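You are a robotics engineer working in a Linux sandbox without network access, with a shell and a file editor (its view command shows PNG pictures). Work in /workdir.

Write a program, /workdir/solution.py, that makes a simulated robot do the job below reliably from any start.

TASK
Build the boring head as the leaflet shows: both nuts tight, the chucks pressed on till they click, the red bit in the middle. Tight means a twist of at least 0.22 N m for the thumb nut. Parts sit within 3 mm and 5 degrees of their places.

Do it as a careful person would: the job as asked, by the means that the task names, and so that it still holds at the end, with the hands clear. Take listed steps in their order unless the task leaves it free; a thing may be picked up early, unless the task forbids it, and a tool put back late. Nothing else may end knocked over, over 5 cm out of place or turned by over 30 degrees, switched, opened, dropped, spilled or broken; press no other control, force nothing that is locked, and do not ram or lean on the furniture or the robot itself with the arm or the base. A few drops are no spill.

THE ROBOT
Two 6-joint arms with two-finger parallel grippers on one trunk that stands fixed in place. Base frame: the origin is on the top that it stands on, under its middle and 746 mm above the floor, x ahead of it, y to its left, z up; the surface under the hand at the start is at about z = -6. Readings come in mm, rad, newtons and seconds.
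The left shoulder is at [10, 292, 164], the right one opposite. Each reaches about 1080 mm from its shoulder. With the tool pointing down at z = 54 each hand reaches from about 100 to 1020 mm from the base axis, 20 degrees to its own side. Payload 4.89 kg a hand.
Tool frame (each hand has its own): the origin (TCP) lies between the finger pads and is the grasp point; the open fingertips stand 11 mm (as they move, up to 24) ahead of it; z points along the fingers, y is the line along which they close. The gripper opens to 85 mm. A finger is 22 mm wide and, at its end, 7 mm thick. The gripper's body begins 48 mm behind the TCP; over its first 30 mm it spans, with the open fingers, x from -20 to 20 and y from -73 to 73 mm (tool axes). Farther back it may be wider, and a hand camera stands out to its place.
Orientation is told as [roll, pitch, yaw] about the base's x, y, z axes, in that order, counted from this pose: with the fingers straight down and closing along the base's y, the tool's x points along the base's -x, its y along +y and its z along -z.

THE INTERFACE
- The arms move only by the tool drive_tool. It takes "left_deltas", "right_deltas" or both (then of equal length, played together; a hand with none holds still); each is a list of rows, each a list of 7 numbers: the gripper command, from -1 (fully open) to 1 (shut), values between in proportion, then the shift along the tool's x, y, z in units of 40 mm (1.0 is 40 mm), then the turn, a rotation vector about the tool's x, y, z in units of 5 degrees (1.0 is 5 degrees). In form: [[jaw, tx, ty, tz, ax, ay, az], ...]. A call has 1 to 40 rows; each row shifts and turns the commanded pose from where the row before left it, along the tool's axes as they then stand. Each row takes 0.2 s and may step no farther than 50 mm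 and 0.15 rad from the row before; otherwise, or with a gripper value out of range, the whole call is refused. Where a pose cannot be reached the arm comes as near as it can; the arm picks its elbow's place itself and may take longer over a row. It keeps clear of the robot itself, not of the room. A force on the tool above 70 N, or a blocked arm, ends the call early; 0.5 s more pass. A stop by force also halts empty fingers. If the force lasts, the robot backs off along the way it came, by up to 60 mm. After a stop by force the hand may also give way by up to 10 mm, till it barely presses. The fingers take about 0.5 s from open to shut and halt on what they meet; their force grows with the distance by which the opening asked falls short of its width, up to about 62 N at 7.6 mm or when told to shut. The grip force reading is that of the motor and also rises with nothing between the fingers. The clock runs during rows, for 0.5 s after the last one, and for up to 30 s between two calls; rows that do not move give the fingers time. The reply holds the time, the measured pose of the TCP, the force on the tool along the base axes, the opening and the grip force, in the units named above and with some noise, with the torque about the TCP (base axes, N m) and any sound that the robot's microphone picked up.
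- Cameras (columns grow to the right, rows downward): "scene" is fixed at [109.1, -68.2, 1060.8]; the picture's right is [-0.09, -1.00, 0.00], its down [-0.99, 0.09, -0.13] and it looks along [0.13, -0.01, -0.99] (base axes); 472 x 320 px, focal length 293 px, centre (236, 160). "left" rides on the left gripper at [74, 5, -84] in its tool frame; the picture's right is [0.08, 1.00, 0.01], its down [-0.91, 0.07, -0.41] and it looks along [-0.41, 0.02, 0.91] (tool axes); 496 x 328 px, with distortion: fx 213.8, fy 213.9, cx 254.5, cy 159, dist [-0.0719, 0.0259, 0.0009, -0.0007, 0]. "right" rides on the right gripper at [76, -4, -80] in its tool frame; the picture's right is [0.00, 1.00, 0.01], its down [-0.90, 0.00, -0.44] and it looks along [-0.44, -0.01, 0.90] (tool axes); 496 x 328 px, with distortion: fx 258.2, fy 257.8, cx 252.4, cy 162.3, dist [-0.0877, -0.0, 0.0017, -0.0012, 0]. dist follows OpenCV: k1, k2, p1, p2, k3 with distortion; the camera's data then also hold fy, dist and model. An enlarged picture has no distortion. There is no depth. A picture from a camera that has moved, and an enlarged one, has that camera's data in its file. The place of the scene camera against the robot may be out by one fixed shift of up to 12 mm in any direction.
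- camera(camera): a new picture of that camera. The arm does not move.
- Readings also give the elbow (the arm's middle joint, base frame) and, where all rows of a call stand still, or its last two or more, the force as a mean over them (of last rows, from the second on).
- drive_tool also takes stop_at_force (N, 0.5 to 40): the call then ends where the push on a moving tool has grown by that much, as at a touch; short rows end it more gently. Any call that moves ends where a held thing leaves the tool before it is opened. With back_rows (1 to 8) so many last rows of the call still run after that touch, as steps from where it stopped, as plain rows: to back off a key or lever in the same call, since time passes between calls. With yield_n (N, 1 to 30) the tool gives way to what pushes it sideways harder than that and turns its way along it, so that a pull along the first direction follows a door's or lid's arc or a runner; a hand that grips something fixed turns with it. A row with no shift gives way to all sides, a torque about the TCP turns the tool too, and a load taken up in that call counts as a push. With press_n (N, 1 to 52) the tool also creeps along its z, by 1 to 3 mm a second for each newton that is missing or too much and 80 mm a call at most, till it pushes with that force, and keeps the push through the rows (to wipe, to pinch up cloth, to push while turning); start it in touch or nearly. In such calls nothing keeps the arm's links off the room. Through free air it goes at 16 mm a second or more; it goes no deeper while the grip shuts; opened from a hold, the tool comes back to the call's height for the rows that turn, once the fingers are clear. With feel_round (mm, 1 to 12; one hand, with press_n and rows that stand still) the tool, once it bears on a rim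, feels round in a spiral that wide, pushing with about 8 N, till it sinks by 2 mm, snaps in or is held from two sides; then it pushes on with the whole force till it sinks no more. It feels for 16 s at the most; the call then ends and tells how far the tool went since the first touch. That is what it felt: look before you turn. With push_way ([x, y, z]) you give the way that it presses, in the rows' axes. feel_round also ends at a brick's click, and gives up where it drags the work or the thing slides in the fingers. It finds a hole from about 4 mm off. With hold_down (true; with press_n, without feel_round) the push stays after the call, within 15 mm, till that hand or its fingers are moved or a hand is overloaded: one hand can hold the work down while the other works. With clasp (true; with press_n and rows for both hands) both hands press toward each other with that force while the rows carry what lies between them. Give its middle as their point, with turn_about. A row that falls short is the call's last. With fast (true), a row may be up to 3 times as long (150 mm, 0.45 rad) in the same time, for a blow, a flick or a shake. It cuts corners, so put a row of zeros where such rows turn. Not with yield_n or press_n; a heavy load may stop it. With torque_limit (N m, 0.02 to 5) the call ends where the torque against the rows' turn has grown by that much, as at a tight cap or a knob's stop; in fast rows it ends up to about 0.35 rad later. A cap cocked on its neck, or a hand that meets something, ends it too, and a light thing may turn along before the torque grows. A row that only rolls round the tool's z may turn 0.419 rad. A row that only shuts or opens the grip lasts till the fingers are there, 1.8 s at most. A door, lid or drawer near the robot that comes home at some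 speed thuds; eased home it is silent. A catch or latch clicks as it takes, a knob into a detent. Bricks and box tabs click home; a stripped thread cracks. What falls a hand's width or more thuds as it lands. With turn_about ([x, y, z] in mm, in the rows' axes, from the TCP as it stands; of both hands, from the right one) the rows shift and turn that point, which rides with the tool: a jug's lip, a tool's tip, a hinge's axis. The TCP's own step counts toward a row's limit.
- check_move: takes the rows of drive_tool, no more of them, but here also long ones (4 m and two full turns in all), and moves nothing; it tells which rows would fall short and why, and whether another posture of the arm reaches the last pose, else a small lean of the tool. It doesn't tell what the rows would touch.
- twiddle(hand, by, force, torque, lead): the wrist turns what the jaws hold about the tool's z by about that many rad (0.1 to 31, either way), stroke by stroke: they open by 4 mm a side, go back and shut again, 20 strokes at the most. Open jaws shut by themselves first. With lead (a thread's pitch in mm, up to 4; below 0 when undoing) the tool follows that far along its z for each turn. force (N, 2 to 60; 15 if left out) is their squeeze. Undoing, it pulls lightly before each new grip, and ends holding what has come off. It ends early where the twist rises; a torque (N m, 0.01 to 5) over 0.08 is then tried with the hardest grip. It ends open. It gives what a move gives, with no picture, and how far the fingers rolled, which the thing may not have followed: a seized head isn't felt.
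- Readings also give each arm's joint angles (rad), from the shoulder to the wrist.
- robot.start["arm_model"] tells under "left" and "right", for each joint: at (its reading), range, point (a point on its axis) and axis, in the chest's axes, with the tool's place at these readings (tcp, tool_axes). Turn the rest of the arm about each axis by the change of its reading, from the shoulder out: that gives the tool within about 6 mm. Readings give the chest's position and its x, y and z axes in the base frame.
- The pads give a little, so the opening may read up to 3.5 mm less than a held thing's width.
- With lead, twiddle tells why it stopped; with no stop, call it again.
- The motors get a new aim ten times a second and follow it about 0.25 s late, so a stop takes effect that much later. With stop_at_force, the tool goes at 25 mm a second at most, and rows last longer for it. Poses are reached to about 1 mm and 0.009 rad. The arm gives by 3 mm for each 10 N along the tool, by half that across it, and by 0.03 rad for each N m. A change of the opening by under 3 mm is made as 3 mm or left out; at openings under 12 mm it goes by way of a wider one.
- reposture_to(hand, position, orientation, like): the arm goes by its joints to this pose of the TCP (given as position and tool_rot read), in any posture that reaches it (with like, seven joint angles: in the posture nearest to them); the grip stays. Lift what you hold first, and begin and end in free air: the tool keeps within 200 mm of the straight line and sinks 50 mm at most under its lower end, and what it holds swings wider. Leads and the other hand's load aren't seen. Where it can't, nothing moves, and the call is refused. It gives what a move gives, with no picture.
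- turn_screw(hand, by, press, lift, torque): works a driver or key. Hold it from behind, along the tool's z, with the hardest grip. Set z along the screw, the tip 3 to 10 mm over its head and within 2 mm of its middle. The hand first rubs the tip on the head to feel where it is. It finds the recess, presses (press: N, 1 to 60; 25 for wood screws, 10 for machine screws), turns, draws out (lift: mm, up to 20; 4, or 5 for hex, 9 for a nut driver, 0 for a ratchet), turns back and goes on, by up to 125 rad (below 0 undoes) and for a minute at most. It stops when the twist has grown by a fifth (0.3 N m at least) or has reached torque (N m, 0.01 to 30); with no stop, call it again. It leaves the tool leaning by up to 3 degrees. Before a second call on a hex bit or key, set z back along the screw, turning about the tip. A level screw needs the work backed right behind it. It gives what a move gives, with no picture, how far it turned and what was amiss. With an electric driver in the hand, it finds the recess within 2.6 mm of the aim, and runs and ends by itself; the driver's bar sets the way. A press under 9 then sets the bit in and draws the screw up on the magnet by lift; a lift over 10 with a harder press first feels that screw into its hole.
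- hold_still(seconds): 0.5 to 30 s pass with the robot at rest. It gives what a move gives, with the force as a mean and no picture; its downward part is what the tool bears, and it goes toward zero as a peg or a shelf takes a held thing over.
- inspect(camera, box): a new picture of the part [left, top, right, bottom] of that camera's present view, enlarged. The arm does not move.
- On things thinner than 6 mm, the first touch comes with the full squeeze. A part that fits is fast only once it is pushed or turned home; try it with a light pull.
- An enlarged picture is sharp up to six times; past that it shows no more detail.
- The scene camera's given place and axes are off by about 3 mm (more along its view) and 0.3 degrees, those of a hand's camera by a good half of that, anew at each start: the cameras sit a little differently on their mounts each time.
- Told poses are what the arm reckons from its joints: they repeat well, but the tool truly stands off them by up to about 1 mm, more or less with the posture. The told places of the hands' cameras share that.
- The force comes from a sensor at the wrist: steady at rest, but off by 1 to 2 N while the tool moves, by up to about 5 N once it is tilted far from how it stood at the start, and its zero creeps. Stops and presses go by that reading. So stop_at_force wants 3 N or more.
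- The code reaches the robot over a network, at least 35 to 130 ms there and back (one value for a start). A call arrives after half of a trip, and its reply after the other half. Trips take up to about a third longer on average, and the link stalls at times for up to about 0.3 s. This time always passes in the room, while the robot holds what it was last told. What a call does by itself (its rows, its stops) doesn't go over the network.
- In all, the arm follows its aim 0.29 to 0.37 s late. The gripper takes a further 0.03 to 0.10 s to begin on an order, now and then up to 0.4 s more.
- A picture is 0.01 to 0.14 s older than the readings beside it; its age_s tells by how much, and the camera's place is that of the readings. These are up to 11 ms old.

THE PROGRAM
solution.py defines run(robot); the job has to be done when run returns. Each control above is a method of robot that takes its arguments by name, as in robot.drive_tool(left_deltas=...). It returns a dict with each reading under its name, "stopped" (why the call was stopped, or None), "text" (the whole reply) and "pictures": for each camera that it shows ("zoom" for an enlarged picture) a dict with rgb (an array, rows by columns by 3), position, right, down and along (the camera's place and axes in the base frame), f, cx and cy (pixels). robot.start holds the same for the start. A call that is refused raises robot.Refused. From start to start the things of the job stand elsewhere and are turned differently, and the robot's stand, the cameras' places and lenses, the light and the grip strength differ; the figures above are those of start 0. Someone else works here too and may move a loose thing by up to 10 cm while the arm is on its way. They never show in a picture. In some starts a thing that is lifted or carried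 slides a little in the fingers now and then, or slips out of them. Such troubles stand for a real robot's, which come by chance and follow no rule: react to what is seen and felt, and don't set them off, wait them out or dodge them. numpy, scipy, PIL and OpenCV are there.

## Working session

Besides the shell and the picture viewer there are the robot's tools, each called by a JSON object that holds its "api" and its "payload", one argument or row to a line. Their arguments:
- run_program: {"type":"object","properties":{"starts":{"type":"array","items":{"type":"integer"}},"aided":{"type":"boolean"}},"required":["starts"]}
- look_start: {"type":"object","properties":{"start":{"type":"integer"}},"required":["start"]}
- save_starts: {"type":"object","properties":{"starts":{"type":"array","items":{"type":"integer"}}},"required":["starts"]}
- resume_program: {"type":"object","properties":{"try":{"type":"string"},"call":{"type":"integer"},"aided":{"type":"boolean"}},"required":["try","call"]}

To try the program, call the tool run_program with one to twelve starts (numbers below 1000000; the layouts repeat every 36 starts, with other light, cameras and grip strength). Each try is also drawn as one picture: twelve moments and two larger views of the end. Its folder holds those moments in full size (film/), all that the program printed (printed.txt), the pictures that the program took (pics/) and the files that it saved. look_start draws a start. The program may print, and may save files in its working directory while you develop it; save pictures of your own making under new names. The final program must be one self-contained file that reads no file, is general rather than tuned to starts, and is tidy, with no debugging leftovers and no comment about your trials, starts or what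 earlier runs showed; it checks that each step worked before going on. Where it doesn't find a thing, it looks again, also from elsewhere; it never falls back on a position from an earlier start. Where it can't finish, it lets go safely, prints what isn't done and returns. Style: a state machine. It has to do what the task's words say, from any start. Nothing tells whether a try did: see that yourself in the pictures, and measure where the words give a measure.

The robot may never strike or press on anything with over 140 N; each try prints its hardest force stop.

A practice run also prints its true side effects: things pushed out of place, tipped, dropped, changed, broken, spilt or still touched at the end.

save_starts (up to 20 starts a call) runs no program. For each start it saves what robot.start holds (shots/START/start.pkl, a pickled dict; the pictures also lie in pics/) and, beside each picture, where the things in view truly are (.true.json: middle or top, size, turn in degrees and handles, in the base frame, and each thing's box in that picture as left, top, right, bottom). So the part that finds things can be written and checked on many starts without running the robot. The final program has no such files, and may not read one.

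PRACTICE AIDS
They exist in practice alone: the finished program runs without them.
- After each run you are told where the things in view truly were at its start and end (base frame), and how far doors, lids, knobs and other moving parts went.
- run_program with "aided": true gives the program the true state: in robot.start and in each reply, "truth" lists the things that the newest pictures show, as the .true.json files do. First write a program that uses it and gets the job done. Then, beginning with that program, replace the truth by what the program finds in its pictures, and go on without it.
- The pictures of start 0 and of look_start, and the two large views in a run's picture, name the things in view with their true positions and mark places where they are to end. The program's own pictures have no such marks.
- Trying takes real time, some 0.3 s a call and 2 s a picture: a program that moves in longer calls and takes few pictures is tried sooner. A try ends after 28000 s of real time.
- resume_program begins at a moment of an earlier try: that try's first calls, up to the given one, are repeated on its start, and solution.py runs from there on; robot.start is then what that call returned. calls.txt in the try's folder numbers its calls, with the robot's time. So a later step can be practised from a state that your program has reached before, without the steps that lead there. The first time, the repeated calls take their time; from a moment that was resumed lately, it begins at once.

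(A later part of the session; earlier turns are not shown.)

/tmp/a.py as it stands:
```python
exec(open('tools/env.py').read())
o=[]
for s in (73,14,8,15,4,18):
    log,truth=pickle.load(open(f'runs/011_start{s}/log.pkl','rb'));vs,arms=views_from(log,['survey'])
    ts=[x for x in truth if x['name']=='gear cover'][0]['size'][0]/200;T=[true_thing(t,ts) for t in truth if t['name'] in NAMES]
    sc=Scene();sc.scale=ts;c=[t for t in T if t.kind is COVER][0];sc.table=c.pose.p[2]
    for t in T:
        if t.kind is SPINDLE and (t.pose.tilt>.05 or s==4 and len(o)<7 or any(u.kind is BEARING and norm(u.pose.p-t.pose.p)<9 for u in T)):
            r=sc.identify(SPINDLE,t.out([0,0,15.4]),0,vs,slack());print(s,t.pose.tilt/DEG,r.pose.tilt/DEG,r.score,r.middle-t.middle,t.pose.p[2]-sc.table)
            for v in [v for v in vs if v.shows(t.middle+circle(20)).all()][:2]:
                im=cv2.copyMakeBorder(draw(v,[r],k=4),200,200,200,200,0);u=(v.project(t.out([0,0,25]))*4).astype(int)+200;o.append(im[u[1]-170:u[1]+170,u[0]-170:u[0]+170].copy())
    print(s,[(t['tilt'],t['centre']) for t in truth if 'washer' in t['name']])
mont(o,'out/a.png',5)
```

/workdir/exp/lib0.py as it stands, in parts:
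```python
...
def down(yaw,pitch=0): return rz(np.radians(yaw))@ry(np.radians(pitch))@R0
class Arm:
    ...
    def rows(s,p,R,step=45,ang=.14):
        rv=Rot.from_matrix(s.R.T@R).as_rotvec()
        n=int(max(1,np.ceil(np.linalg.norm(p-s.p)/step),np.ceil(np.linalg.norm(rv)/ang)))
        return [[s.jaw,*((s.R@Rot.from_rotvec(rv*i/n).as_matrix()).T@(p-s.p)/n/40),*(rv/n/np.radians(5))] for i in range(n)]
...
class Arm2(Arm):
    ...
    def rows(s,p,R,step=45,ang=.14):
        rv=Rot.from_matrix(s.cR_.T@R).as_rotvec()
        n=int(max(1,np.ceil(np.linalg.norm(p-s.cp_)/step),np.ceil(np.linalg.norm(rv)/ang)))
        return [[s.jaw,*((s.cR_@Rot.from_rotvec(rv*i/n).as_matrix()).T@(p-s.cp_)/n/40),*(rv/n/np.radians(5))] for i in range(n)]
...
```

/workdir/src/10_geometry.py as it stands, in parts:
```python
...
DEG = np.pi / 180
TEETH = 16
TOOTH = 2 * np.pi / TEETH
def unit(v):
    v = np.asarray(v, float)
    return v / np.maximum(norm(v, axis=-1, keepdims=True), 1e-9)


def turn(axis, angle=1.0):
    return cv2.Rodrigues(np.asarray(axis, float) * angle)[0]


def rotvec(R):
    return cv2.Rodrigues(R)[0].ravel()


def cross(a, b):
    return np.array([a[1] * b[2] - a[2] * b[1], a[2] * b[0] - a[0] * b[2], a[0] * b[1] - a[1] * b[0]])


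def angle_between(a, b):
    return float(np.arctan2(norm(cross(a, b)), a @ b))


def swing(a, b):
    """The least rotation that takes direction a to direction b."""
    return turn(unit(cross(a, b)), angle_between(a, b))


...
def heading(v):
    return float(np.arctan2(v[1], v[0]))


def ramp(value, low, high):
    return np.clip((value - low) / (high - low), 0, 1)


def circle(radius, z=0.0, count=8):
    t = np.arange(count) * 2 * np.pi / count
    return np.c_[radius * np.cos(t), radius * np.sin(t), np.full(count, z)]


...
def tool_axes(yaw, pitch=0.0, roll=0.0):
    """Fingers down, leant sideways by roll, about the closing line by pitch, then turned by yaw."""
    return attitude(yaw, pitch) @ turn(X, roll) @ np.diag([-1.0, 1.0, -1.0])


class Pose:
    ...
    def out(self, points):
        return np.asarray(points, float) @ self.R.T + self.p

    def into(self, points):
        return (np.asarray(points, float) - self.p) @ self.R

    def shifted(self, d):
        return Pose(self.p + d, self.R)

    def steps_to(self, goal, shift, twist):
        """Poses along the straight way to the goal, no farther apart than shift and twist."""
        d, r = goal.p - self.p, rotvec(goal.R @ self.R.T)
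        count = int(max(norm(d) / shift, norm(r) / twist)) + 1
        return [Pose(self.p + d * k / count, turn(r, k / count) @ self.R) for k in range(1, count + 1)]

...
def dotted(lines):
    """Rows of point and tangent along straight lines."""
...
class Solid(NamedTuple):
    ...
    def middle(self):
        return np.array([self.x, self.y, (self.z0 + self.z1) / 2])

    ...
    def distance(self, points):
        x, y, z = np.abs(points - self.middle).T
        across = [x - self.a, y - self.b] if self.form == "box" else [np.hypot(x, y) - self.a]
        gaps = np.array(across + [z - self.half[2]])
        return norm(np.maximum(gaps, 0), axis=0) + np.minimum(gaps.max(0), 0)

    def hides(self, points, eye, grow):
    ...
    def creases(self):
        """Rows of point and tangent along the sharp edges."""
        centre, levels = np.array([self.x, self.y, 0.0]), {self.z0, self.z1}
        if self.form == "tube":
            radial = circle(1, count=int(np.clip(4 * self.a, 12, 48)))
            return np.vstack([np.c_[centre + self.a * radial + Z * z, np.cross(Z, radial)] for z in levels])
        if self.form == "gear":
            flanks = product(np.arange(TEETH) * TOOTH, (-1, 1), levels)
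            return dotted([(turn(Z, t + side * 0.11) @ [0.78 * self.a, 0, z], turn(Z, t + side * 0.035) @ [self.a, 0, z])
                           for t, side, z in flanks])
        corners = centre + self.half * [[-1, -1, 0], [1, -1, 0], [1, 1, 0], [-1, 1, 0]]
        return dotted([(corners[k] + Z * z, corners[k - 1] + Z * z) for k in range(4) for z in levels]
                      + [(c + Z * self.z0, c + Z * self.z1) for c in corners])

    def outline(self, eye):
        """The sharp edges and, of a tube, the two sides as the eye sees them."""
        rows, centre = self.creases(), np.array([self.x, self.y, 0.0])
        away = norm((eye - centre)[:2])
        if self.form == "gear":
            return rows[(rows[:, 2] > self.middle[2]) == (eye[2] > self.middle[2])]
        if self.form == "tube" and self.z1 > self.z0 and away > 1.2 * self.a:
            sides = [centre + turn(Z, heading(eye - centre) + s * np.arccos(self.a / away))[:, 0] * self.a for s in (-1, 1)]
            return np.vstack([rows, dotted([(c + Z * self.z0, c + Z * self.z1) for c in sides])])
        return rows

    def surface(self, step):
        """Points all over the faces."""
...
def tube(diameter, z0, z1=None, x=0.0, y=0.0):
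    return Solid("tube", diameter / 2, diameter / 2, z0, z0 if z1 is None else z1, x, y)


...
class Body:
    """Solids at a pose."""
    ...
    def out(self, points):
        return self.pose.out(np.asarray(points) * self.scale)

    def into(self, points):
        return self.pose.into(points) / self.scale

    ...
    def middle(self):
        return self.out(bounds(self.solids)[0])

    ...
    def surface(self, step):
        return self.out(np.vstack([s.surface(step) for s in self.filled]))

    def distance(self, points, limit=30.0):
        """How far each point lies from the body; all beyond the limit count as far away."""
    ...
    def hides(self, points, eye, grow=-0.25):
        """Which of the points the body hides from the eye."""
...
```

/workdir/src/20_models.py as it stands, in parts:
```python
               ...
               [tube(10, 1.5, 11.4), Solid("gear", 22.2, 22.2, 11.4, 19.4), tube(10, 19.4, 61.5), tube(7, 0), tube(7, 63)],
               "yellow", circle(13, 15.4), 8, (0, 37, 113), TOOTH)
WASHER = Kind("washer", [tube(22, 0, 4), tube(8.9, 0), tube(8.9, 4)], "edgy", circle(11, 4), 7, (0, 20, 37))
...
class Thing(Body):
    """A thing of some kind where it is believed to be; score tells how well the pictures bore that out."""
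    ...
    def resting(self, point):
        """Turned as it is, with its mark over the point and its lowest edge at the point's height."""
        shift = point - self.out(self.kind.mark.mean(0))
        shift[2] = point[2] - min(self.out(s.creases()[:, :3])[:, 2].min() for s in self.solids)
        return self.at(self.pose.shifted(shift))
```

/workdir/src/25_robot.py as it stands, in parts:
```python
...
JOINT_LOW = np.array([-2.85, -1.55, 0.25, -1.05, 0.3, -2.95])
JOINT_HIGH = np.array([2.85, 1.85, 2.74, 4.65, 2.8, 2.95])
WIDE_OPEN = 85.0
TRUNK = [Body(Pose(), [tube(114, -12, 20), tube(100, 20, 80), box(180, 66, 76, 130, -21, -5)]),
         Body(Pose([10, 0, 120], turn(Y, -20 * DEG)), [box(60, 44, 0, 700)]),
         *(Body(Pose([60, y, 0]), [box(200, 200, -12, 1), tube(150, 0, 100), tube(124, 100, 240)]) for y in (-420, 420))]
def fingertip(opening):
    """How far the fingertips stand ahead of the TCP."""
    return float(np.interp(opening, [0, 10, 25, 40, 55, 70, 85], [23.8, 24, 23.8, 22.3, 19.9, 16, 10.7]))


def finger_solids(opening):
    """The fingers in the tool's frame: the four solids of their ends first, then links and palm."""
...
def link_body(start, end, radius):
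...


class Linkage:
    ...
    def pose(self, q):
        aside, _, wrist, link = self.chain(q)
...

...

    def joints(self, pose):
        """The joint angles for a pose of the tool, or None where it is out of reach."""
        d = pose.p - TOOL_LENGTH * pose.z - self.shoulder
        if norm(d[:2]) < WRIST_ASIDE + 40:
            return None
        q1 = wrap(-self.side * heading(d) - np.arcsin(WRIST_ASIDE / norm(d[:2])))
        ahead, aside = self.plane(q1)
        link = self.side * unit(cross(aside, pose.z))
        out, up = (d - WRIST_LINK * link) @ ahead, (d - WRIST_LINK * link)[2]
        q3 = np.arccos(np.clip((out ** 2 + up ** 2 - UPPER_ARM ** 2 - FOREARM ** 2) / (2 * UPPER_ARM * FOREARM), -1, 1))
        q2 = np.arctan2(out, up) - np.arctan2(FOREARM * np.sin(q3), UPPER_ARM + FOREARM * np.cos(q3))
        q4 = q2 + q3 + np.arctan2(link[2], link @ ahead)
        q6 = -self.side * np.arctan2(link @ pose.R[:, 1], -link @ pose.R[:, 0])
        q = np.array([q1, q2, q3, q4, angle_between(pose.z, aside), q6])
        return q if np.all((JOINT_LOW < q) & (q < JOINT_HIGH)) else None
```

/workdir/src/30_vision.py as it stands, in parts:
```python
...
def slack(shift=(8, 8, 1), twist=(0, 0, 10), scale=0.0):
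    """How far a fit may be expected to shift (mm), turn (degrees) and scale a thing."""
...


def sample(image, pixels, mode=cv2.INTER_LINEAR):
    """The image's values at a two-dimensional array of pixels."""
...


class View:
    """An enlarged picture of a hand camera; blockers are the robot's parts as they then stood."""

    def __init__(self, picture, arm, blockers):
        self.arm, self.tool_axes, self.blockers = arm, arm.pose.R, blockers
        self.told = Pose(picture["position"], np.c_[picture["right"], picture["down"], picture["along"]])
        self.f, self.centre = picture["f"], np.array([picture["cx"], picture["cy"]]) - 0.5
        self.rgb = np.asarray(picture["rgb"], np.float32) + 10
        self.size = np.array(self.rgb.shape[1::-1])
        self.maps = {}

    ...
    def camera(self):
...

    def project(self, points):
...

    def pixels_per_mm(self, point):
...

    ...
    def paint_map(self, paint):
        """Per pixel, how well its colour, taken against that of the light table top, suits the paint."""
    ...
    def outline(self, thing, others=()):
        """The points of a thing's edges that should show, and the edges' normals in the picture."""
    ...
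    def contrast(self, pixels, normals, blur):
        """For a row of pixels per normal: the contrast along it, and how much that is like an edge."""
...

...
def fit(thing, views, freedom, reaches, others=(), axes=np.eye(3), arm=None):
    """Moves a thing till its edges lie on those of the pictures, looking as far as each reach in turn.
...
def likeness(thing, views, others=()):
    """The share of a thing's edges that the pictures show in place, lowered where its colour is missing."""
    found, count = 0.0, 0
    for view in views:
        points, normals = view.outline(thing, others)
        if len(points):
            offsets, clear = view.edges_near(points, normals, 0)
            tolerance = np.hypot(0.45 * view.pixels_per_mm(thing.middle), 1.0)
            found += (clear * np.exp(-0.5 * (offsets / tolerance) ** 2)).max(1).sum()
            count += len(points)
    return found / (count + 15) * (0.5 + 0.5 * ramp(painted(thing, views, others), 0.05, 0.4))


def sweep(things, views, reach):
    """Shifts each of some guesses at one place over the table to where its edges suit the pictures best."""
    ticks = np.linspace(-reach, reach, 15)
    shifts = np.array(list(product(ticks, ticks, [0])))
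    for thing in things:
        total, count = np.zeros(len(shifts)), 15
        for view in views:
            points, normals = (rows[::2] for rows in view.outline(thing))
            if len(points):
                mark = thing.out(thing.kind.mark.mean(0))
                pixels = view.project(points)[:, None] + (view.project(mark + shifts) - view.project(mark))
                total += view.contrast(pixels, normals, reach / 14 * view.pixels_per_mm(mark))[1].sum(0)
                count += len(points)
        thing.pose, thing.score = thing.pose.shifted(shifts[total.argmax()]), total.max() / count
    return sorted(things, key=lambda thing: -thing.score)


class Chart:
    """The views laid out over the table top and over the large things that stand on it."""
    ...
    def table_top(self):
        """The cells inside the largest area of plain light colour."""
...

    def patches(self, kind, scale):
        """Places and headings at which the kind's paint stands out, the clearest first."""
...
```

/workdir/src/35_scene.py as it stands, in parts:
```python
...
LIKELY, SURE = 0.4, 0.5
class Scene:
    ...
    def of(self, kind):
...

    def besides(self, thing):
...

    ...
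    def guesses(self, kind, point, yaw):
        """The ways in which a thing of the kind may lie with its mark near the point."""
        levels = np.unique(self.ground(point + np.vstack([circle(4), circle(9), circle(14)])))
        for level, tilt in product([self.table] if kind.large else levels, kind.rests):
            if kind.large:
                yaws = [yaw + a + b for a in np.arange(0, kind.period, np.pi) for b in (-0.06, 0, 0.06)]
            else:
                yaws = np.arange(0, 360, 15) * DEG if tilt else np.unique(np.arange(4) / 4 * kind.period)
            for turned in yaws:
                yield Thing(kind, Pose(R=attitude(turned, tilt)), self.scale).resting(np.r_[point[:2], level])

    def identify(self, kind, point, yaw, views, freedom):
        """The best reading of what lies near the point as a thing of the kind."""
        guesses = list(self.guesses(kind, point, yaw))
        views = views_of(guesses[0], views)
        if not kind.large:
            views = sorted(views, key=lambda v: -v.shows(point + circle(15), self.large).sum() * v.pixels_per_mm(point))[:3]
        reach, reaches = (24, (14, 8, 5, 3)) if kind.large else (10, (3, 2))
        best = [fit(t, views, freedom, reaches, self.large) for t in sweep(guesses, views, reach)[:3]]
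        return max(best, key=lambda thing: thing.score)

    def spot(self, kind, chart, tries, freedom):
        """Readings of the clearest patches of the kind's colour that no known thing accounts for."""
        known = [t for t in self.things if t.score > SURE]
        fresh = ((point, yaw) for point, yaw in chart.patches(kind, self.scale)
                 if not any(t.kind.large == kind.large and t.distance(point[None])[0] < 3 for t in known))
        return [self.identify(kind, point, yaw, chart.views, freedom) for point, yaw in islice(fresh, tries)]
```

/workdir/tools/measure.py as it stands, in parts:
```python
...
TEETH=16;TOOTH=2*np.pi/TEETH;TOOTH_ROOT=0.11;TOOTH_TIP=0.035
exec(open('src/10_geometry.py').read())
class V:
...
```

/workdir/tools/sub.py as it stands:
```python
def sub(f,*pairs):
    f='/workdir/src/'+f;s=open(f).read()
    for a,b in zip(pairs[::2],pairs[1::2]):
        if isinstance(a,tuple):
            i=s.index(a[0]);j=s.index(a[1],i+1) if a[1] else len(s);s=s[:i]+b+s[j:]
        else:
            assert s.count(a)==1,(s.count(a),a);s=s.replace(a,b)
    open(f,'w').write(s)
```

View /workdir/out/a.png

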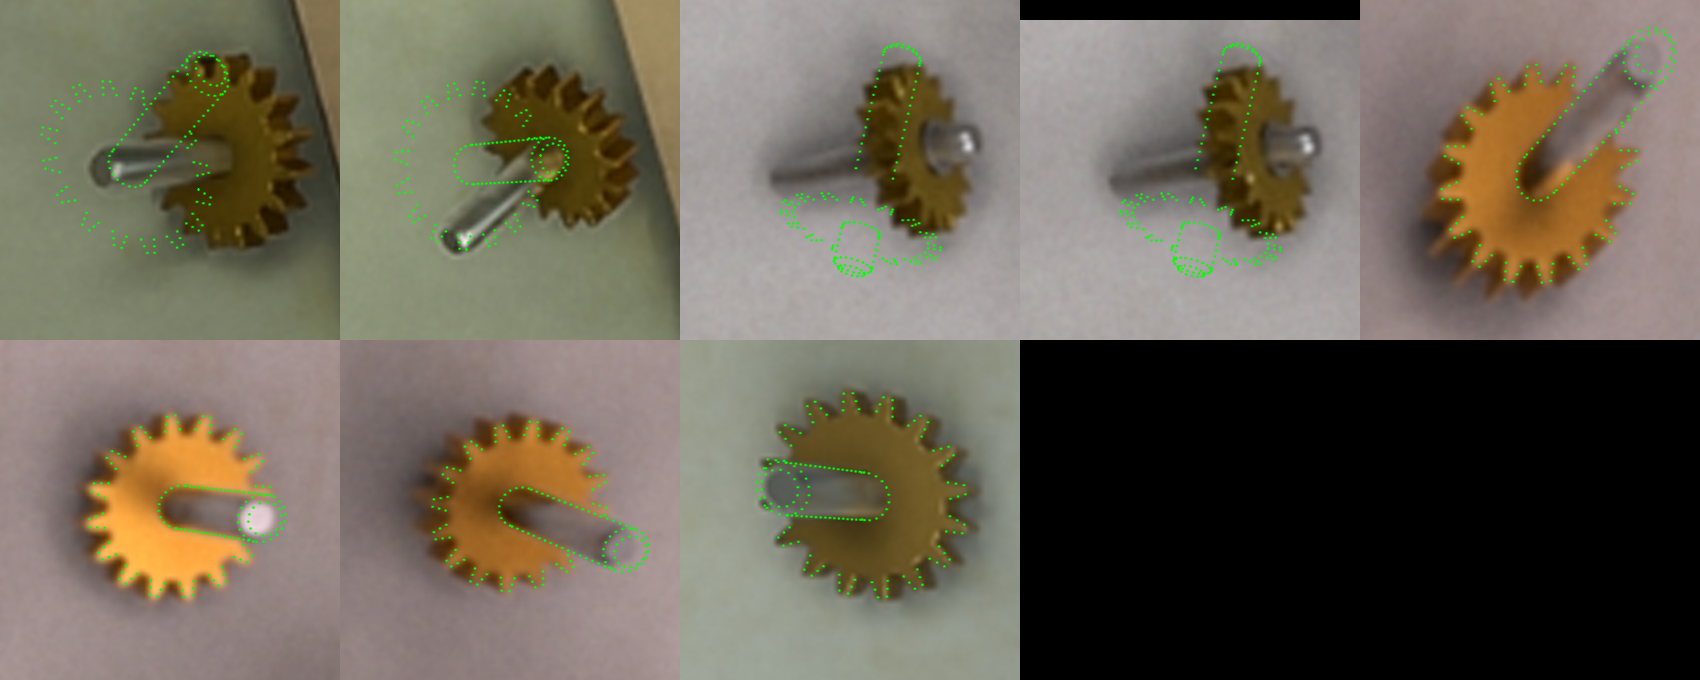

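```bash
cd /workdir; python3 - <<'E'
exec(open('tools/sub.py').read())
sub('10_geometry.py',('''            flanks = product''','''        corners ='''),'''            teeth = [turn(Z, (k + 0.5) * TOOTH) for k in range(TEETH)]
            tooth = [([0.775 * self.a, side * 0.086 * self.a, z], [self.a, side * 0.035 * self.a, z])
                     for side in (-1, 1) for z in levels] + [([self.a, 0, self.z0 + 1.5], [self.a, 0, self.z1 - 1.5])]
            return dotted(np.concatenate([np.array(tooth) @ R.T for R in teeth]))
''','return rows[(rows[:, 2] > self.middle[2]) == (eye[2] > self.middle[2])]','return rows[np.abs(rows[:, 2] - (self.z0 if eye[2] > self.middle[2] else self.z1)) > 0.1]')
sub('20_models.py','circle(13, 15.4), 8','circle(16, 15.4), 5')
sub('30_vision.py',('''        total, count = np.zeros(len''','''    return sorted'''),'''        edges, paint, count = np.zeros(len(shifts)), np.zeros(len(shifts)), 15
        mark = thing.out(thing.kind.mark)
        for view in views:
            points, normals = (rows[::2] for rows in view.outline(thing))
            if len(points):
                moves = view.project(mark.mean(0) + shifts) - view.project(mark.mean(0))
                blur = reach / 14 * view.pixels_per_mm(mark[0])
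                edges += view.contrast(view.project(points)[:, None] + moves, normals, blur)[1].sum(0)
                paint += sample(view.paint_map(thing.kind.paint), view.project(mark)[:, None] + moves).mean(0) * len(points)
                count += len(points)
        scores = (edges + 0.3 * paint) / count
        thing.pose, thing.score = thing.pose.shifted(shifts[scores.argmax()]), scores.max()
''','return found / (count + 15) *','return found / max(count + 10, 0.2 * sum(len(s.creases()) for s in thing.solids)) *')
sub('35_scene.py','np.arange(0, 360, 15) * DEG','np.arange(0, 360, 12) * DEG',('''        reach, reaches =''','''    def spot'''),'''        reach, reaches = (24, (14, 8, 5, 3)) if kind.large else (10, (4, 3, 2))
        ranked = sweep(guesses, views, reach)
        firsts = [next(t for t in ranked if abs(t.pose.tilt - tilt) < DEG) for tilt in kind.rests]
        readings = [fit(t, views, freedom, reaches, self.large) for t in dict.fromkeys(ranked[:3] + firsts)]
        return max(readings, key=lambda thing: thing.score)

''')
E
sed -i 's/r=sc.identify(SPINDLE,t.out(\[0,0,15.4\]),0,vs,slack())/r=sc.identify(SPINDLE,[p for p,_ in Chart(vs,sc).patches(SPINDLE,ts) if norm(p-t.middle)<35][0],0,vs,slack())/' /tmp/a.py; python3 /tmp/a.py
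```

```text
73 37.0 37.0 0.5427957583801261 [ 0.78 -0.79  3.43] 1.8463926583920447
73 [(37, [353.0, -167.0, 28.0]), (0, [359.0, -210.0, 29.0])]
14 113.0 113.0 0.41075532852608965 [ 1.15 -0.99 -0.94] 28.308030547412123
14 [(0, [371.0, -149.0, 23.0]), (0, [373.0, -194.0, 23.0])]
8 [(38, [330.0, -161.0, 21.0]), (0, [328.0, -202.0, 22.0])]
15 [(0, [334.0, -253.0, 27.0]), (20, [340.0, -310.0, 24.0])]
4 0.0 0.0 0.5800257096180064 [-2.3  -0.92  4.11] 0.5
4 0.0 0.0 0.493658796252906 [-5.22 -0.51 -0.42] 0.5
4 [(0, [290.0, -243.0, 22.0]), (0, [293.0, -309.0, 15.0])]
18 0.0 0.0 0.5171838362322546 [-1.31 -3.67  0.44] 1.0000000000000053
18 [(0, [275.0, -184.0, 23.0]), (0, [264.0, -228.0, 23.0])]
```

View /workdir/out/a.png

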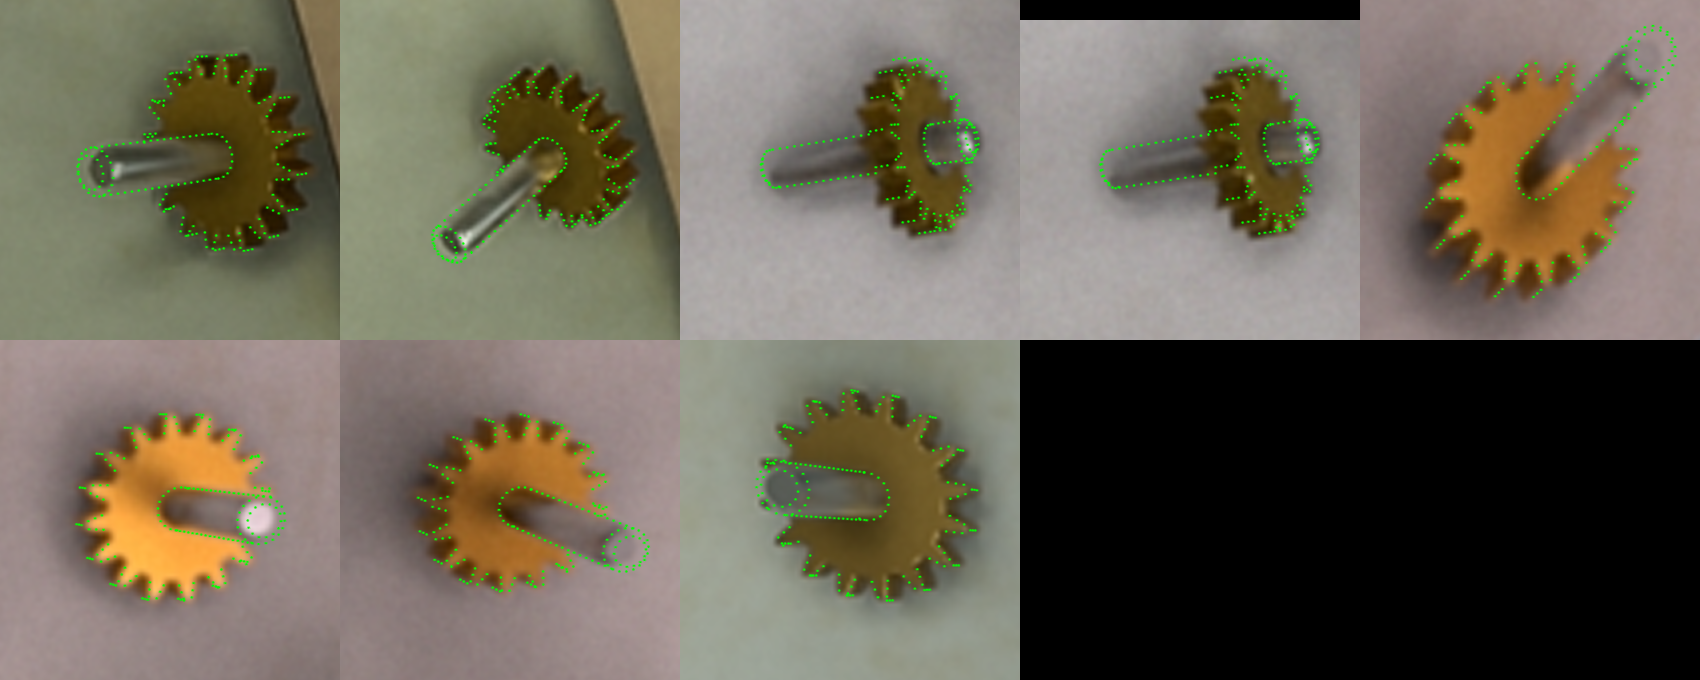

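```bash
cd /workdir; df -h . | tail -1; ls runs/011_start4 runs/011_start4/pics | head -20; grep -h -i "twiddle\|rolled" runs/00[89]*/printed.txt runs/010*/printed.txt | cut -c1-600 | head -5; grep -h "feel_round" runs/00[6-9]*/printed.txt | cut -c1-500 | head -3; head -c 900 runs/009_start0/calls.txt
```

```text
/dev/vda        252G  1.8G   80G   3% /
runs/011_start4:
calls.txt
film
film.png
log.pkl
pics
printed.txt
solution.py

runs/011_start4/pics:
000_left.json
000_left.png
000_right.json
000_right.png
000_scene.json
000_scene.png
006_zoom.json
006_zoom.png
008_left.json
008_left.png
285.6 r twiddle p[ 267.3 -177.8  118.3] F[-0.1  0.   0.2] T[ 0.   -0.01  0.01] o0.0 g44.3 the jaws are shut, and hold nothing ['fingers rolled: 0.0', 'strokes: 0', 'stopped: the jaws are shut, and hold nothing']
365.6 r twiddle p[297.6 -13.6  87.7] F[-0.4 -0.1  0.3] T[-0.01 -0.05  0.  ] o41.2 g0.0  ['fingers rolled: 17.453', 'strokes: 7']
429.1 r twiddle p[297.9 -13.   84.8] F[-0.7 -0.2  0. ] T[ 0.03 -0.09  0.  ] o41.2 g0.2  ['fingers rolled: 15.708', 'strokes: 6']
498.3 r twiddle p[297.5 -13.6  82.5] F[-0.3  0.1  0.1] T[-0.02 -0.04 -0.01] o41.2 g0.0 the twist at the wrist rose to the torque asked for ['fingers rolled: 12.985', 'strokes: 7', 'stopped: the twist at the wrist rose to the torque asked for']
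50.6 r press 10 {'feel_round': 3} p[283.5 -95.6  45.7] F[-0.4 -0.8  0.2] T[0.03 0.01 0.06] o23.6 g17.5 stopped in row 5 (right hand): it sank and bears again, or is held from two sides; the commanded pose is now the measured one ['the right tool went since the first touch: [0.9, -0.5, -5.9]']
63.2 r press 10 {'feel_round': 3} p[283.2 -96.6  46.2] F[0.1 1.3 0.6] T[-0.03 -0.11  0.02] o24.0 g17.9 stopped in row 5 (right hand): it sank and bears again, or is held from two sides; the commanded pose is now the measured one ['the right tool went since the first touch: [0.4, -0.8, -2.1]']
79.7 r press 10 {'feel_round': 3} p[283.1 -96.5  45.9] F[0.9 0.7 1. ] T[-0.05 -0.06  0.03] o24.0 g17.8 stopped in row 5 (right hand): it sank and bears again, or is held from two sides; the commanded pose is now the measured one ['the right tool went since the first touch: [0.1, -1.5, -3.8]']
1 1.8 s drive_tool
2 3.5 s drive_tool
3 4.5 s drive_tool
4 7.2 s drive_tool
5 9.2 s drive_tool
6 10.4 s drive_tool
7 11.8 s drive_tool
8 13.1 s drive_tool
9 14.7 s drive_tool
10 14.8 s inspect
11 16.5 s drive_tool
12 26.6 s drive_tool
13 26.7 s inspect
14 27.9 s drive_tool
15 29.3 s drive_tool
16 29.4 s camera
17 30.8 s drive_tool
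18 32.6 s drive_tool
19 33.9 s drive_tool
20 34.0 s camera
21 35.0 s drive_tool
22 37.4 s drive_tool
23 39.4 s drive_tool
24 40.8 s drive_tool
25 42.1 s drive_tool
26 44.3 s drive_tool
27 45.9 s drive_tool
28 46.0 s inspect
29 47.9 s drive_tool
30 56.9 s drive_tool
31 57.0 s inspect
32 58.1 s drive_tool
33 59.5 s drive_tool
34 59.6 s camera
35 61.0 s drive_tool
36 62.8 s drive_tool
37 64.1 s drive_tool
38 64.2 s camera
39 65.2 s drive_tool
40 68.0 s drive_tool
41 70.0 s drive_tool
42 71.2 s drive_tool
43 72.5 s drive_tool
44 75.1 s drive_tool
45 76.7 s drive_to
```

```bash
cd /workdir; cat > src/22_tables.py <<'E'
class Grip(NamedTuple):
    """A way to hold a part, in its nominal measures.

    The fingers point at its axis at a height, leant from it by so many degrees, and end beyond it.
    They may stand aside along the tool's x, be rolled about its z, and feel on for what lies under the part.
    """
    width: float
    height: float
    lean: float = 0
    beyond: float = 0
    cost: float = 0
    aside: float = 0
    roll: float = 0
    feel: float = 0


BIT_GRIPS = [Grip(7.6, 38), Grip(7.6, 42, 20, 4, 4), Grip(7.6, 44, 45, -6.3, 8, feel=2), Grip(10, 26, 90, 3.4, 10, feel=2)]
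GRIPS = {
    BEARING: [Grip(26, 5), Grip(26, 7.6, cost=3), Grip(26, 4.5, 15, cost=5), Grip(26, 7, 30, cost=7),
              Grip(26, 9.2, 45, cost=9)],
    SPINDLE: [Grip(10, 30), Grip(10, 44, cost=2), Grip(10, 38, 15, 4, 3), Grip(10, 42, 30, 6, 5),
              Grip(10, 45, 45, 6, 7), Grip(10, 44, 75, 2, 9)],
    COVER: [Grip(56, 8), Grip(56, 8, cost=3, aside=20), Grip(56, 22, cost=4), Grip(56, 12, 20, cost=5)],
    WASHER: [Grip(22, 1.1, feel=2), Grip(22, 1.1, cost=3, aside=6, feel=2), Grip(22, 3.6, 15, cost=6, feel=2)],
    NUT: [Grip(29.3, 6), Grip(29.3, 9.5, cost=3), Grip(29.3, 7, 15, cost=4), Grip(29.3, 8, 30, cost=6),
          Grip(29.3, 10, 45, cost=8), Grip(29.3, 12, 135, cost=8)],
    CHUCK: [Grip(18, 20), Grip(18, 24, 20, 2, 3), Grip(18, 24, 46, -0.5, 4), Grip(18, 30, 90, 7, 8),
            Grip(18, 28, 65, 3, 9), Grip(18, 30, 90, 2.2, 10), Grip(18, 34, 115, 3, 10), Grip(18, 32, 135, -1, 11),
            Grip(46, 23, 90, 7, 11, roll=90), Grip(46, 23, 90, 7, 12, aside=6, roll=90)],
    RED_BIT: BIT_GRIPS,
    BLACK_BIT: BIT_GRIPS,
}


class Seat(NamedTuple):
    """A part's place: x along the housing, and the nominal heights of its foot over the housing's foot.

    At entry it meets what it goes on, below caught it can only be on it, and at home it is seated.
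    push is the force with which it is pressed home from above.
    """
    kind: Kind
    x: float
    entry: float
    caught: float
    home: float
    push: float = 0


SEATS = ([Seat(BEARING, x, 30, 27.5, 24, 52) for x in SPINDLES_AT]
         + [Seat(SPINDLE, x, 36, 29, 24.6, 30) for x in SPINDLES_AT]
         + [Seat(COVER, 0, 87.6, 33, 30)]
         + [Seat(WASHER, x, 80, 65, 60) for x in STUDS_AT]
         + [Seat(NUT, x, 80, 76.5, 64) for x in STUDS_AT]
         + [Seat(CHUCK, x, 87.6, 76, 65.6, 52) for x in SPINDLES_AT]
         + [Seat(RED_BIT if x == 0 else BLACK_BIT, x, 111.6, 94, 91.6) for x in SPINDLES_AT])
BLOCK_TOP, RACK_HOLE_FLOOR = 30.0, 5.0
THREAD_PITCH, NUT_TORQUE = 1.25, 0.32


E
python3 - <<'E'
exec(open('tools/sub.py').read())
sub('25_robot.py','''        q = np.array([q1, q2, q3, q4, angle_between(pose.z, aside), q6])
        return q if np.all((JOINT_LOW < q) & (q < JOINT_HIGH)) else None
''','''        q = np.array([q1, q2, q3, q4, angle_between(pose.z, aside), q6])
        return q if np.all((JOINT_LOW - leeway < q) & (q < JOINT_HIGH + leeway)) else None
''','def joints(self, pose):','def joints(self, pose, leeway=0.0):')
sub('35_scene.py',('    def spot(',None),'''    def spot(self, kind, chart, tries, freedom=slack()):
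        """Readings of the clearest patches of the kind's paint that no known thing accounts for."""
        known = [t for t in self.things if t.score > SURE and t.kind.large == kind.large]
        fresh = ((point, yaw) for point, yaw in chart.patches(kind, self.scale)
                 if not any(t.distance(point[None])[0] < 3 for t in known))
        return [self.identify(kind, point, yaw, chart.views, freedom) for point, yaw in islice(fresh, tries)]

    def bits_in_rack(self, views):
        return [fit(Thing(kind, Pose(rack.out([x, 0, RACK_HOLE_FLOOR])), self.scale), views, slack((2, 2, 0.3)), (3, 2), self.large)
                for rack, x, kind in product(self.of(RACK), BITS_AT, (RED_BIT, BLACK_BIT))]

    def admit(self, readings):
        """Takes up the readings that are likely and do not clash with better ones."""
        for thing in sorted(readings, key=lambda t: -t.score):
            rivals = [t for t in self.things if clash(thing, t)]
            alike = sorted((t for t in self.of(thing.kind) if t not in rivals), key=lambda t: -t.score)
            rivals += alike[count_of(thing.kind) - 1:]
            if thing.score > LIKELY and all(t.score < thing.score and t.kind.large <= thing.kind.large for t in rivals):
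                self.things = [t for t in self.things if t not in rivals] + [thing]

    def lacks(self, kind):
        return sum(t.score > SURE for t in self.of(kind)) < count_of(kind)

    def find_housing(self, views):
        """Finds the housing, and by it the table's height and the size of all things."""
        self.top &= Chart(views, self).table_top()
        readings = self.spot(HOUSING, Chart(views, self), 5, slack((8, 8, 4), scale=0.05))
        for reading, scale in product(sorted(readings, key=lambda t: -t.score)[:2], (0.93, 0.98, 1.02, 1.07)):
            self.admit([fit(Thing(HOUSING, reading.pose, scale), views, slack((8, 8, 4), scale=0.03), (5, 3, 2))])
        for housing in self.of(HOUSING):
            self.table, self.scale = housing.pose.p[2], housing.scale

    def find_large(self, views):
        for kinds in ((LEAFLET,), (STAND, RACK), (COVER,)):
            if any(self.lacks(kind) for kind in kinds):
                chart = Chart(views, self)
                self.admit([reading for kind in kinds for reading in self.spot(kind, chart, 8 // len(kinds))])

    def find_small(self, views):
        chart = Chart(views, self)
        self.admit(self.bits_in_rack(views))
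        for kind in (SPINDLE, BEARING, NUT, CHUCK, WASHER, RED_BIT, BLACK_BIT):
            if self.lacks(kind):
                self.admit(self.spot(kind, chart, 8))


def count_of(kind):
    return max(1, sum(seat.kind is kind for seat in SEATS))


def clash(a, b):
    """Whether two things would take up the same room."""
    apart, (small, big) = norm(a.middle - b.middle), sorted((a, b), key=lambda t: t.radius)
    return apart < a.radius + b.radius and (apart < 9 or np.mean(big.distance(small.surface(5)) < -2.5) > 0.12
                                            or small.distance(big.surface(5)).min() < -5)


''')
E
cat > src/40_arm.py <<'E'
# ---------------------------------------------------------------- the arms

ROW_SHIFT, ROW_TWIST, ROWS_PER_CALL = 40.0, 0.14, 40


class Setback(Exception):
    """A move or a step did not go as planned."""


class Load(NamedTuple):
    """A held part, its pose in the tool's frame and its width between the pads."""
    part: Thing
    hold: Pose
    width: float

    def tool_for(self, pose):
        return pose * self.hold.inv()


class Arm(Linkage):
    """An arm with its hand and camera.

    mount corrects the camera's told place (shift and turn in the tool's axes), and offset
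    brings the arm's told positions into line with the other arm's at the housing.
    """

    def __init__(self, robot, name, side):
        super().__init__(side)
        self.robot, self.name, self.load, self.other = robot, name, None, None
        self.mount, self.offset, self.calibrated = np.zeros(6), np.zeros(3), False
        self.note(robot.start)
        self.asked = min(self.opening, WIDE_OPEN)
        self.optics = robot.camera(camera=name)["pictures"][name]
        self.lens = self.pose.inv() * camera_pose(self.optics)

    def note(self, reply):
        self.pose = Pose(reply[f"{self.name}_position"] + self.offset, tool_axes(*reply[f"{self.name}_tool_rot"][::-1]))
        self.q = np.delete(reply[f"{self.name}_joint angles"], 2)
        self.opening = reply[f"{self.name}_opening"]
        self.stopped, self.text = reply["stopped"] or "", reply["text"]
        if self.load:
            part = self.load.part
            part.pose = self.pose * self.load.hold
            if self.opening < self.load.width - 4.5:
                self.load = None
                raise Setback(f"the {part.kind.name} has slipped from the fingers")

    def rows(self, poses):
        steps = [a.inv() * b for a, b in zip([self.pose] + poses, poses)]
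        return [np.r_[1 - 2 * self.asked / WIDE_OPEN, s.p / 40, rotvec(s.R) / (5 * DEG)].tolist() for s in steps]

    def can_follow(self, poses):
        poses = poses[::-(len(poses) // ROWS_PER_CALL + 1)][::-1]
        return "every row is in reach" in self.robot.check_move(**{f"{self.name}_deltas": self.rows(poses)})["text"]

    def drive(self, poses, **options):
        rows = self.rows(poses)
        for first in range(0, len(rows), ROWS_PER_CALL):
            self.note(self.robot.drive_tool(**{f"{self.name}_deltas": rows[first:first + ROWS_PER_CALL]}, **options))
            if self.stopped:
                break

    def follow(self, poses, opening=None):
        """Goes through free air and comes to rest at the last pose."""
        self.asked = self.asked if opening is None else opening
        self.drive(poses + poses[-1:])
        if self.stopped or norm(self.pose.p - poses[-1].p) > 25:
            raise Setback(f"the {self.name} hand did not get where it was sent ({self.stopped or 'out of reach'})")

    def move(self, goal, step=25.0):
        self.follow(self.pose.steps_to(goal, step, ROW_TWIST))

    def rise(self, height):
        self.move(self.pose.shifted(height * Z))

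    def feel(self, goal, force=4.0, step=2.0):
        """Goes slowly toward the goal; tells whether it touched something on the way."""
        self.drive(self.pose.steps_to(goal, step, ROW_TWIST), stop_at_force=force)
        return bool(self.stopped)

    def press(self, force, poses=None, **options):
        """Pushes straight down."""
        self.drive(poses or 6 * [self.pose], press_n=force, push_way=(-Z @ self.pose.R).tolist(), **options)

    def grip(self, opening):
        self.asked, self.load = opening, None
        self.drive([self.pose])

    def twiddle(self, by, lead, **options):
        self.note(self.robot.twiddle(hand=self.name, by=by, lead=lead, **options))
        self.asked = self.opening

    @lru_cache(None)
    def hand(self, opening):
        """The solids of the hand in the tool's frame."""
        x, y, z = self.lens.p
        return tuple(finger_solids(opening) + [tube(84, -285, -78), box(34, 50, -115, -68, -39),
                                               box(38, 36, z - 30, z + 6, x + 4, y), box(x, 30, z - 40, z - 5, x / 2)])

    @lru_cache(None)
    def hand_points(self, opening):
        """Points on the hand, and the room that each needs besides: none at the fingers' ends."""
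        ends = np.vstack([s.surface(4) for s in self.hand(opening)[:4]])
        rest = np.vstack([s.surface(11) for s in self.hand(opening)[4:]])
        return np.vstack([ends, rest]), np.r_[np.zeros(len(ends)), np.full(len(rest), 4.0)]

    def bodies(self):
        return [link_body(*link) for link in self.links(self.q)] + [Body(self.pose, self.hand(round(self.opening)))]

    def picture(self, frame):
        reply = self.robot.inspect(camera=self.name, box=[int(round(edge)) for edge in frame])
        fingers = Body(self.pose, finger_solids(self.load.width if self.load else self.opening))
        return View(reply["pictures"]["zoom"], self, [fingers] + TRUNK + self.bodies()[:2] + self.other.bodies())

    def look(self, point, radius):
        """An enlarged picture of what lies within the radius of a point."""
        optics, local = self.optics, (self.pose * self.lens).into(point)
        size = np.array(optics["rgb"].shape[1::-1])
        ray = local[:2] / local[2]
        middle = [optics["cx"], optics["cy"]] + optics["f"] * ray * (1 + optics["dist"][0] * ray @ ray)
        half = size * np.clip(radius * optics["f"] * np.hypot(1, norm(ray)) / local[2] / size[1], 1 / 12, 1 / 2)
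        middle = np.clip(middle, half, size - half)
        return self.picture([*(middle - half), *(middle + half)])

    def look_around(self):
        """Four enlarged pictures that cover what the camera sees ahead of the fingers."""
        size = np.tile(self.optics["rgb"].shape[1::-1], 2)
        return [self.picture(size * [x, y, x + 0.45, y + 0.42]) for x in (0.08, 0.47) for y in (0.0, 0.32)]


E
cat > src/50_planning.py <<'E'
# ---------------------------------------------------------------- planning

CRUISE_GAP, CRUISE_FLOOR, HOVER = 12.0, 72.0, 55.0


class Plan(NamedTuple):
    """A grasp: where the tool goes, how wide it comes, and whether the part can go straight to its seat."""
    cost: float
    tool: Pose
    grip: Grip
    opening: float
    direct: bool


class Space:
    """The room in which an arm can move, with one part left out."""

    def __init__(self, arm, scene, without=None):
        self.arm, self.scene = arm, scene
        props = [Body(t.pose, [box(300, 420, -130, 2, -150)], t.scale) for t in scene.of(LEAFLET)]
        self.bodies = scene.besides(without) + props + TRUNK + arm.other.bodies()
        self.middles, self.radii = np.array([b.middle for b in self.bodies]), np.array([b.radius for b in self.bodies])

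    def gaps(self, tool, opening, load=None, leeway=0.0):
        """The free room at points all over the hand, the outer links and the load."""
        q = self.arm.joints(tool, leeway)
        if q is None:
            return np.array([-99.0])
        points, needs = self.arm.hand_points(round(opening))
        if load:
            carried = load.part.at(load.hold).surface(8)
            points, needs = np.vstack([points, carried]), np.r_[needs, np.zeros(len(carried))]
        links = self.arm.links(q)
        points = tool.out(points)
        gaps = np.min([link_body(*link).distance(points) for link in links[:2]], axis=0)
        for start, end, radius in links[2:]:
            points, needs, gaps = np.vstack([points, np.linspace(start, end, 9)]), np.r_[needs, 9 * [radius]], np.r_[gaps, 9 * [999]]
        gaps = np.minimum(gaps, points[:, 2] - self.scene.table)
        apart = np.sqrt((points ** 2).sum(1) - 2 * self.middles @ points.T + (self.middles ** 2).sum(1)[:, None] + 1e-6)
        for k in np.flatnonzero((apart - needs).min(1) < self.radii + 20):
            gaps = np.minimum(gaps, self.bodies[k].distance(points, needs + 20))
        return gaps - needs

    def crowding(self, tool, opening, least):
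        """A cost for how near things come to the hand; infinite where they come nearer than the least."""
        gaps = self.gaps(tool, opening)
        return np.sqrt(np.sum(ramp(gaps, 7, 0) ** 2)) / 2 if gaps.min() > least else np.inf

    def effort(self, tool, q=None):
        """A cost for the joints' way to a pose."""
        goal = self.arm.joints(tool)
        return np.inf if goal is None else 0.4 * np.abs(goal - (self.arm.q if q is None else q)).max()

    def swings(self, stops, height):
        """Poses from stop to stop at one height, with all joints turning evenly."""
        joints = [self.arm.joints(Pose([*stop.p[:2], height], stop.R), 0.15) for stop in stops]
        if any(q is None for q in joints):
            return []
        poses = [self.arm.pose(q) for a, b in zip(joints, joints[1:]) for q in np.linspace(a, b, int(np.abs(b - a).max() / 0.125) + 2)]
        return [Pose([*pose.p[:2], height], pose.R) for pose in poses]

    def route(self, goal, opening):
        """A clear way to the goal, as low as may be: up, across and down. None if there is none."""
        arm, start = self.arm, self.arm.pose
        home = Pose([360, 140 * arm.side, 0], tool_axes(0))

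        def room(tool):
            return self.gaps(tool, opening, arm.load, 0.15).min()

        ends = [(end.p[:2], room(end)) for end in (start, goal)]
        for via, lift in product(([], [home]), (0, 35, 70, 120, 190, 280)):
            corners = [start] + self.swings([start, *via, goal], max(start.p[2], goal.p[2]) + lift) + [goal]
            poses = [pose for a, b in zip(corners, corners[1:]) if norm(a.p - b.p) + 100 * norm(a.R - b.R) > 0.1
                     for pose in a.steps_to(b, ROW_SHIFT, ROW_TWIST)] or [goal]
            if len(corners) > 2 and all(room(pose) > min(CRUISE_GAP, *(gap + 0.1 * norm(pose.p[:2] - xy) - 3 for xy, gap in ends))
                                        for pose in poses):
                return poses
        return None

    def reach(self, goal, opening, onward=()):
        """Takes the hand to the goal, if there is a way and the arm can go on to the onward poses."""
        poses = self.route(goal, opening)
        if not poses or not self.arm.can_follow(poses + list(onward)):
            return False
        self.arm.follow(poses, None if self.arm.load else opening)
        return True

    def vantage(self, point, distance, yaw, pitch, slant):
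        """The tool's pose from which the camera sees the point at a slant from the fingers' direction."""
        axes = tool_axes(yaw, pitch)
        return Pose(point - axes @ (self.arm.lens.p + distance * turn(Y, -slant) @ Z), axes)

    def face(self, point, distance, away_from=None):
        """Brings the camera to where it sees the point, if asked from another side than a given eye."""
        options = []
        for yaw, (pitch, slant, cost), farther in product(range(0, 360, 30), ((18, 14, 0), (0, 22, 1), (-22, 22, 2)), (0, 1, 2)):
            tool = self.vantage(point, distance + 80 * farther, yaw * DEG, pitch * DEG, slant * DEG)
            if away_from is None or angle_between(tool.out(self.arm.lens.p) - point, away_from - point) > 20 * DEG:
                options.append((cost + 1.5 * farther + self.effort(tool), tool))
        for _, tool in sorted(options, key=lambda option: option[0]):
            if self.gaps(tool, WIDE_OPEN).min() > CRUISE_GAP and self.in_sight(point, tool) and self.reach(tool, WIDE_OPEN):
                return True
        return False

    def in_sight(self, point, tool):
        own = [link_body(*link) for link in self.arm.links(self.arm.joints(tool))[:2]]
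        points, eye = point + circle(18, 10), tool.out(self.arm.lens.p)
        return not any(body.hides(points, eye).any() for body in own + TRUNK + self.arm.other.bodies())

    def grasps(self, part, grip):
        """The tool's poses for a grip on a part as it lies."""
        if part.kind.large:
            spins = np.arange(2) * np.pi
        elif np.sin(part.pose.tilt) < 0.2:
            spins = np.arange(0, 360, 15) * DEG
        else:
            spins = heading(Z @ part.pose.R) + np.arange(2) * np.pi
        for spin, lean, aside in product(spins, {grip.lean, -grip.lean}, {grip.aside, -grip.aside}):
            axes = tool_axes(spin, lean * DEG) @ turn(Z, grip.roll * DEG)
            back = [aside, 0, fingertip(grip.width * part.scale) - grip.beyond * part.scale]
            tool = part.pose * Pose(grip.height * part.scale * Z - axes @ back, axes)
            if angle_between(tool.z, -Z) < 50 * DEG:
                yield tool

    def seatings(self, load, poses, q=None):
        """Costs and poses of the tool for the load at one of the poses, the best first."""
        tools = [load.tool_for(pose) for pose in poses]
        options = [(self.effort(t, q) + self.crowding(t.shifted(2.5 * Z), load.width + 8, 0), t) for t in tools]
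        return sorted((option for option in options if option[0] < np.inf), key=lambda option: option[0])

    def free_spots(self, near):
        """Places on the table with room all around, those near a point first."""
        spots = Chart.GRID[::7, ::7][cv2.erode(self.scene.top.astype(np.uint8), np.ones((41, 41)))[::7, ::7] > 0]
        spots = spots + self.scene.table * Z
        room = np.min([body.distance(spots + 10 * Z, 200) - (70 if body in TRUNK or body.radius > 200 else 0)
                       for body in self.bodies], axis=0)
        costs = norm(spots - near, axis=1) / 8 - np.minimum(room, 65) + 999 * (norm(spots - self.arm.shoulder, axis=1) < 340)
        for _ in range(4):
            spot = spots[costs.argmin()]
            costs[norm(spots - spot, axis=1) < 60] = np.inf
            yield spot

    def set_downs(self, load, tool, spots):
        """The ways to lay the load on one of the spots, the handiest rest first: its number and the tool's pose."""
        pose = tool * load.hold
        hinge = unit(cross(Z, pose.z)) if np.sin(pose.tilt) > 0.2 else tool.R[:, 1]
        for (number, tilt), spot in product(enumerate(load.part.kind.rests), spots):
            axes = (turn(hinge, tilt - pose.tilt) if tilt else swing(pose.z, Z)) @ pose.R
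            if angle_between(load.tool_for(Pose(R=axes)).z, -Z) > 52 * DEG or not stable(load.part.kind, tilt):
                continue
            poses = [load.part.at(Pose(R=turn(Z, yaw) @ axes)).resting(spot).pose for yaw in np.arange(0, 360, 30) * DEG]
            for _, goal in self.seatings(load, poses, self.arm.joints(tool, 0.15))[:3]:
                yield number, goal

    def plans(self, part, seat_poses):
        """Grasps of a part with which it can go to its seat, or else be laid down handier; the best first."""
        kind, plans, around = part.kind, [], Space(self.arm, self.scene, part)
        spots = list(around.free_spots(part.middle))
        for grip in GRIPS[kind]:
            if sum(plan.cost < grip.cost + 2 for plan in plans) > 4:
                break
            width, found = grip.width * part.scale, []
            for tool in self.grasps(part, grip):
                if around.gaps(tool, width).min() > 0.2:
                    cost, opening = min((self.crowding(tool, width + play, 0.3) + 14 / play, width + play) for play in (14, 8, 4.5))
                    if cost < np.inf and all(self.gaps(tool.shifted(h * Z), opening).min() > 0.3 for h in (8, 20, 35, HOVER)):
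                        found.append(Plan(grip.cost + cost + self.effort(tool), tool, grip, opening, False))
            outlooks = {}
            for plan in sorted(found, key=lambda plan: plan.cost):
                load = Load(part, plan.tool.inv() * part.pose, width)
                key = tuple(np.round(load.hold.z, 1))
                if key not in outlooks:
                    outlooks[key] = around.outlook(load, plan.tool, seat_poses, spots)
                plans.append(plan._replace(cost=plan.cost + outlooks[key], direct=outlooks[key] == 0))
        return sorted((plan for plan in plans if plan.cost < np.inf), key=lambda plan: plan.cost)

    def outlook(self, load, tool, seat_poses, spots):
        """The cost of what follows a grasp: none if it leads straight to the seat."""
        most_lean = (32 if stable(load.part.kind, 0) else 50) * DEG
        if angle_between(load.hold.z, -Z) < most_lean and self.seatings(load, seat_poses):
            return 0
        return 10 + 15 * next(self.set_downs(load, tool, spots), [np.inf])[0]


def stable(kind, tilt):
    """Whether a part stays at that tilt on the bare table."""
    return tilt > 0 if kind in (RED_BIT, BLACK_BIT) else tilt == 0 or kind not in (WASHER, BEARING)


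E
python3 - <<'E'
exec(open('/workdir/tools/sub.py').read())
sub('30_vision.py','''        self.told = Pose(picture["position"], np.c_[picture["right"], picture["down"], picture["along"]])
''','''        self.told = camera_pose(picture)
''','''class View:''','''def camera_pose(picture):
    return Pose(picture["position"], np.c_[picture["right"], picture["down"], picture["along"]])


class View:''')
E
```

```text
(no output)
```

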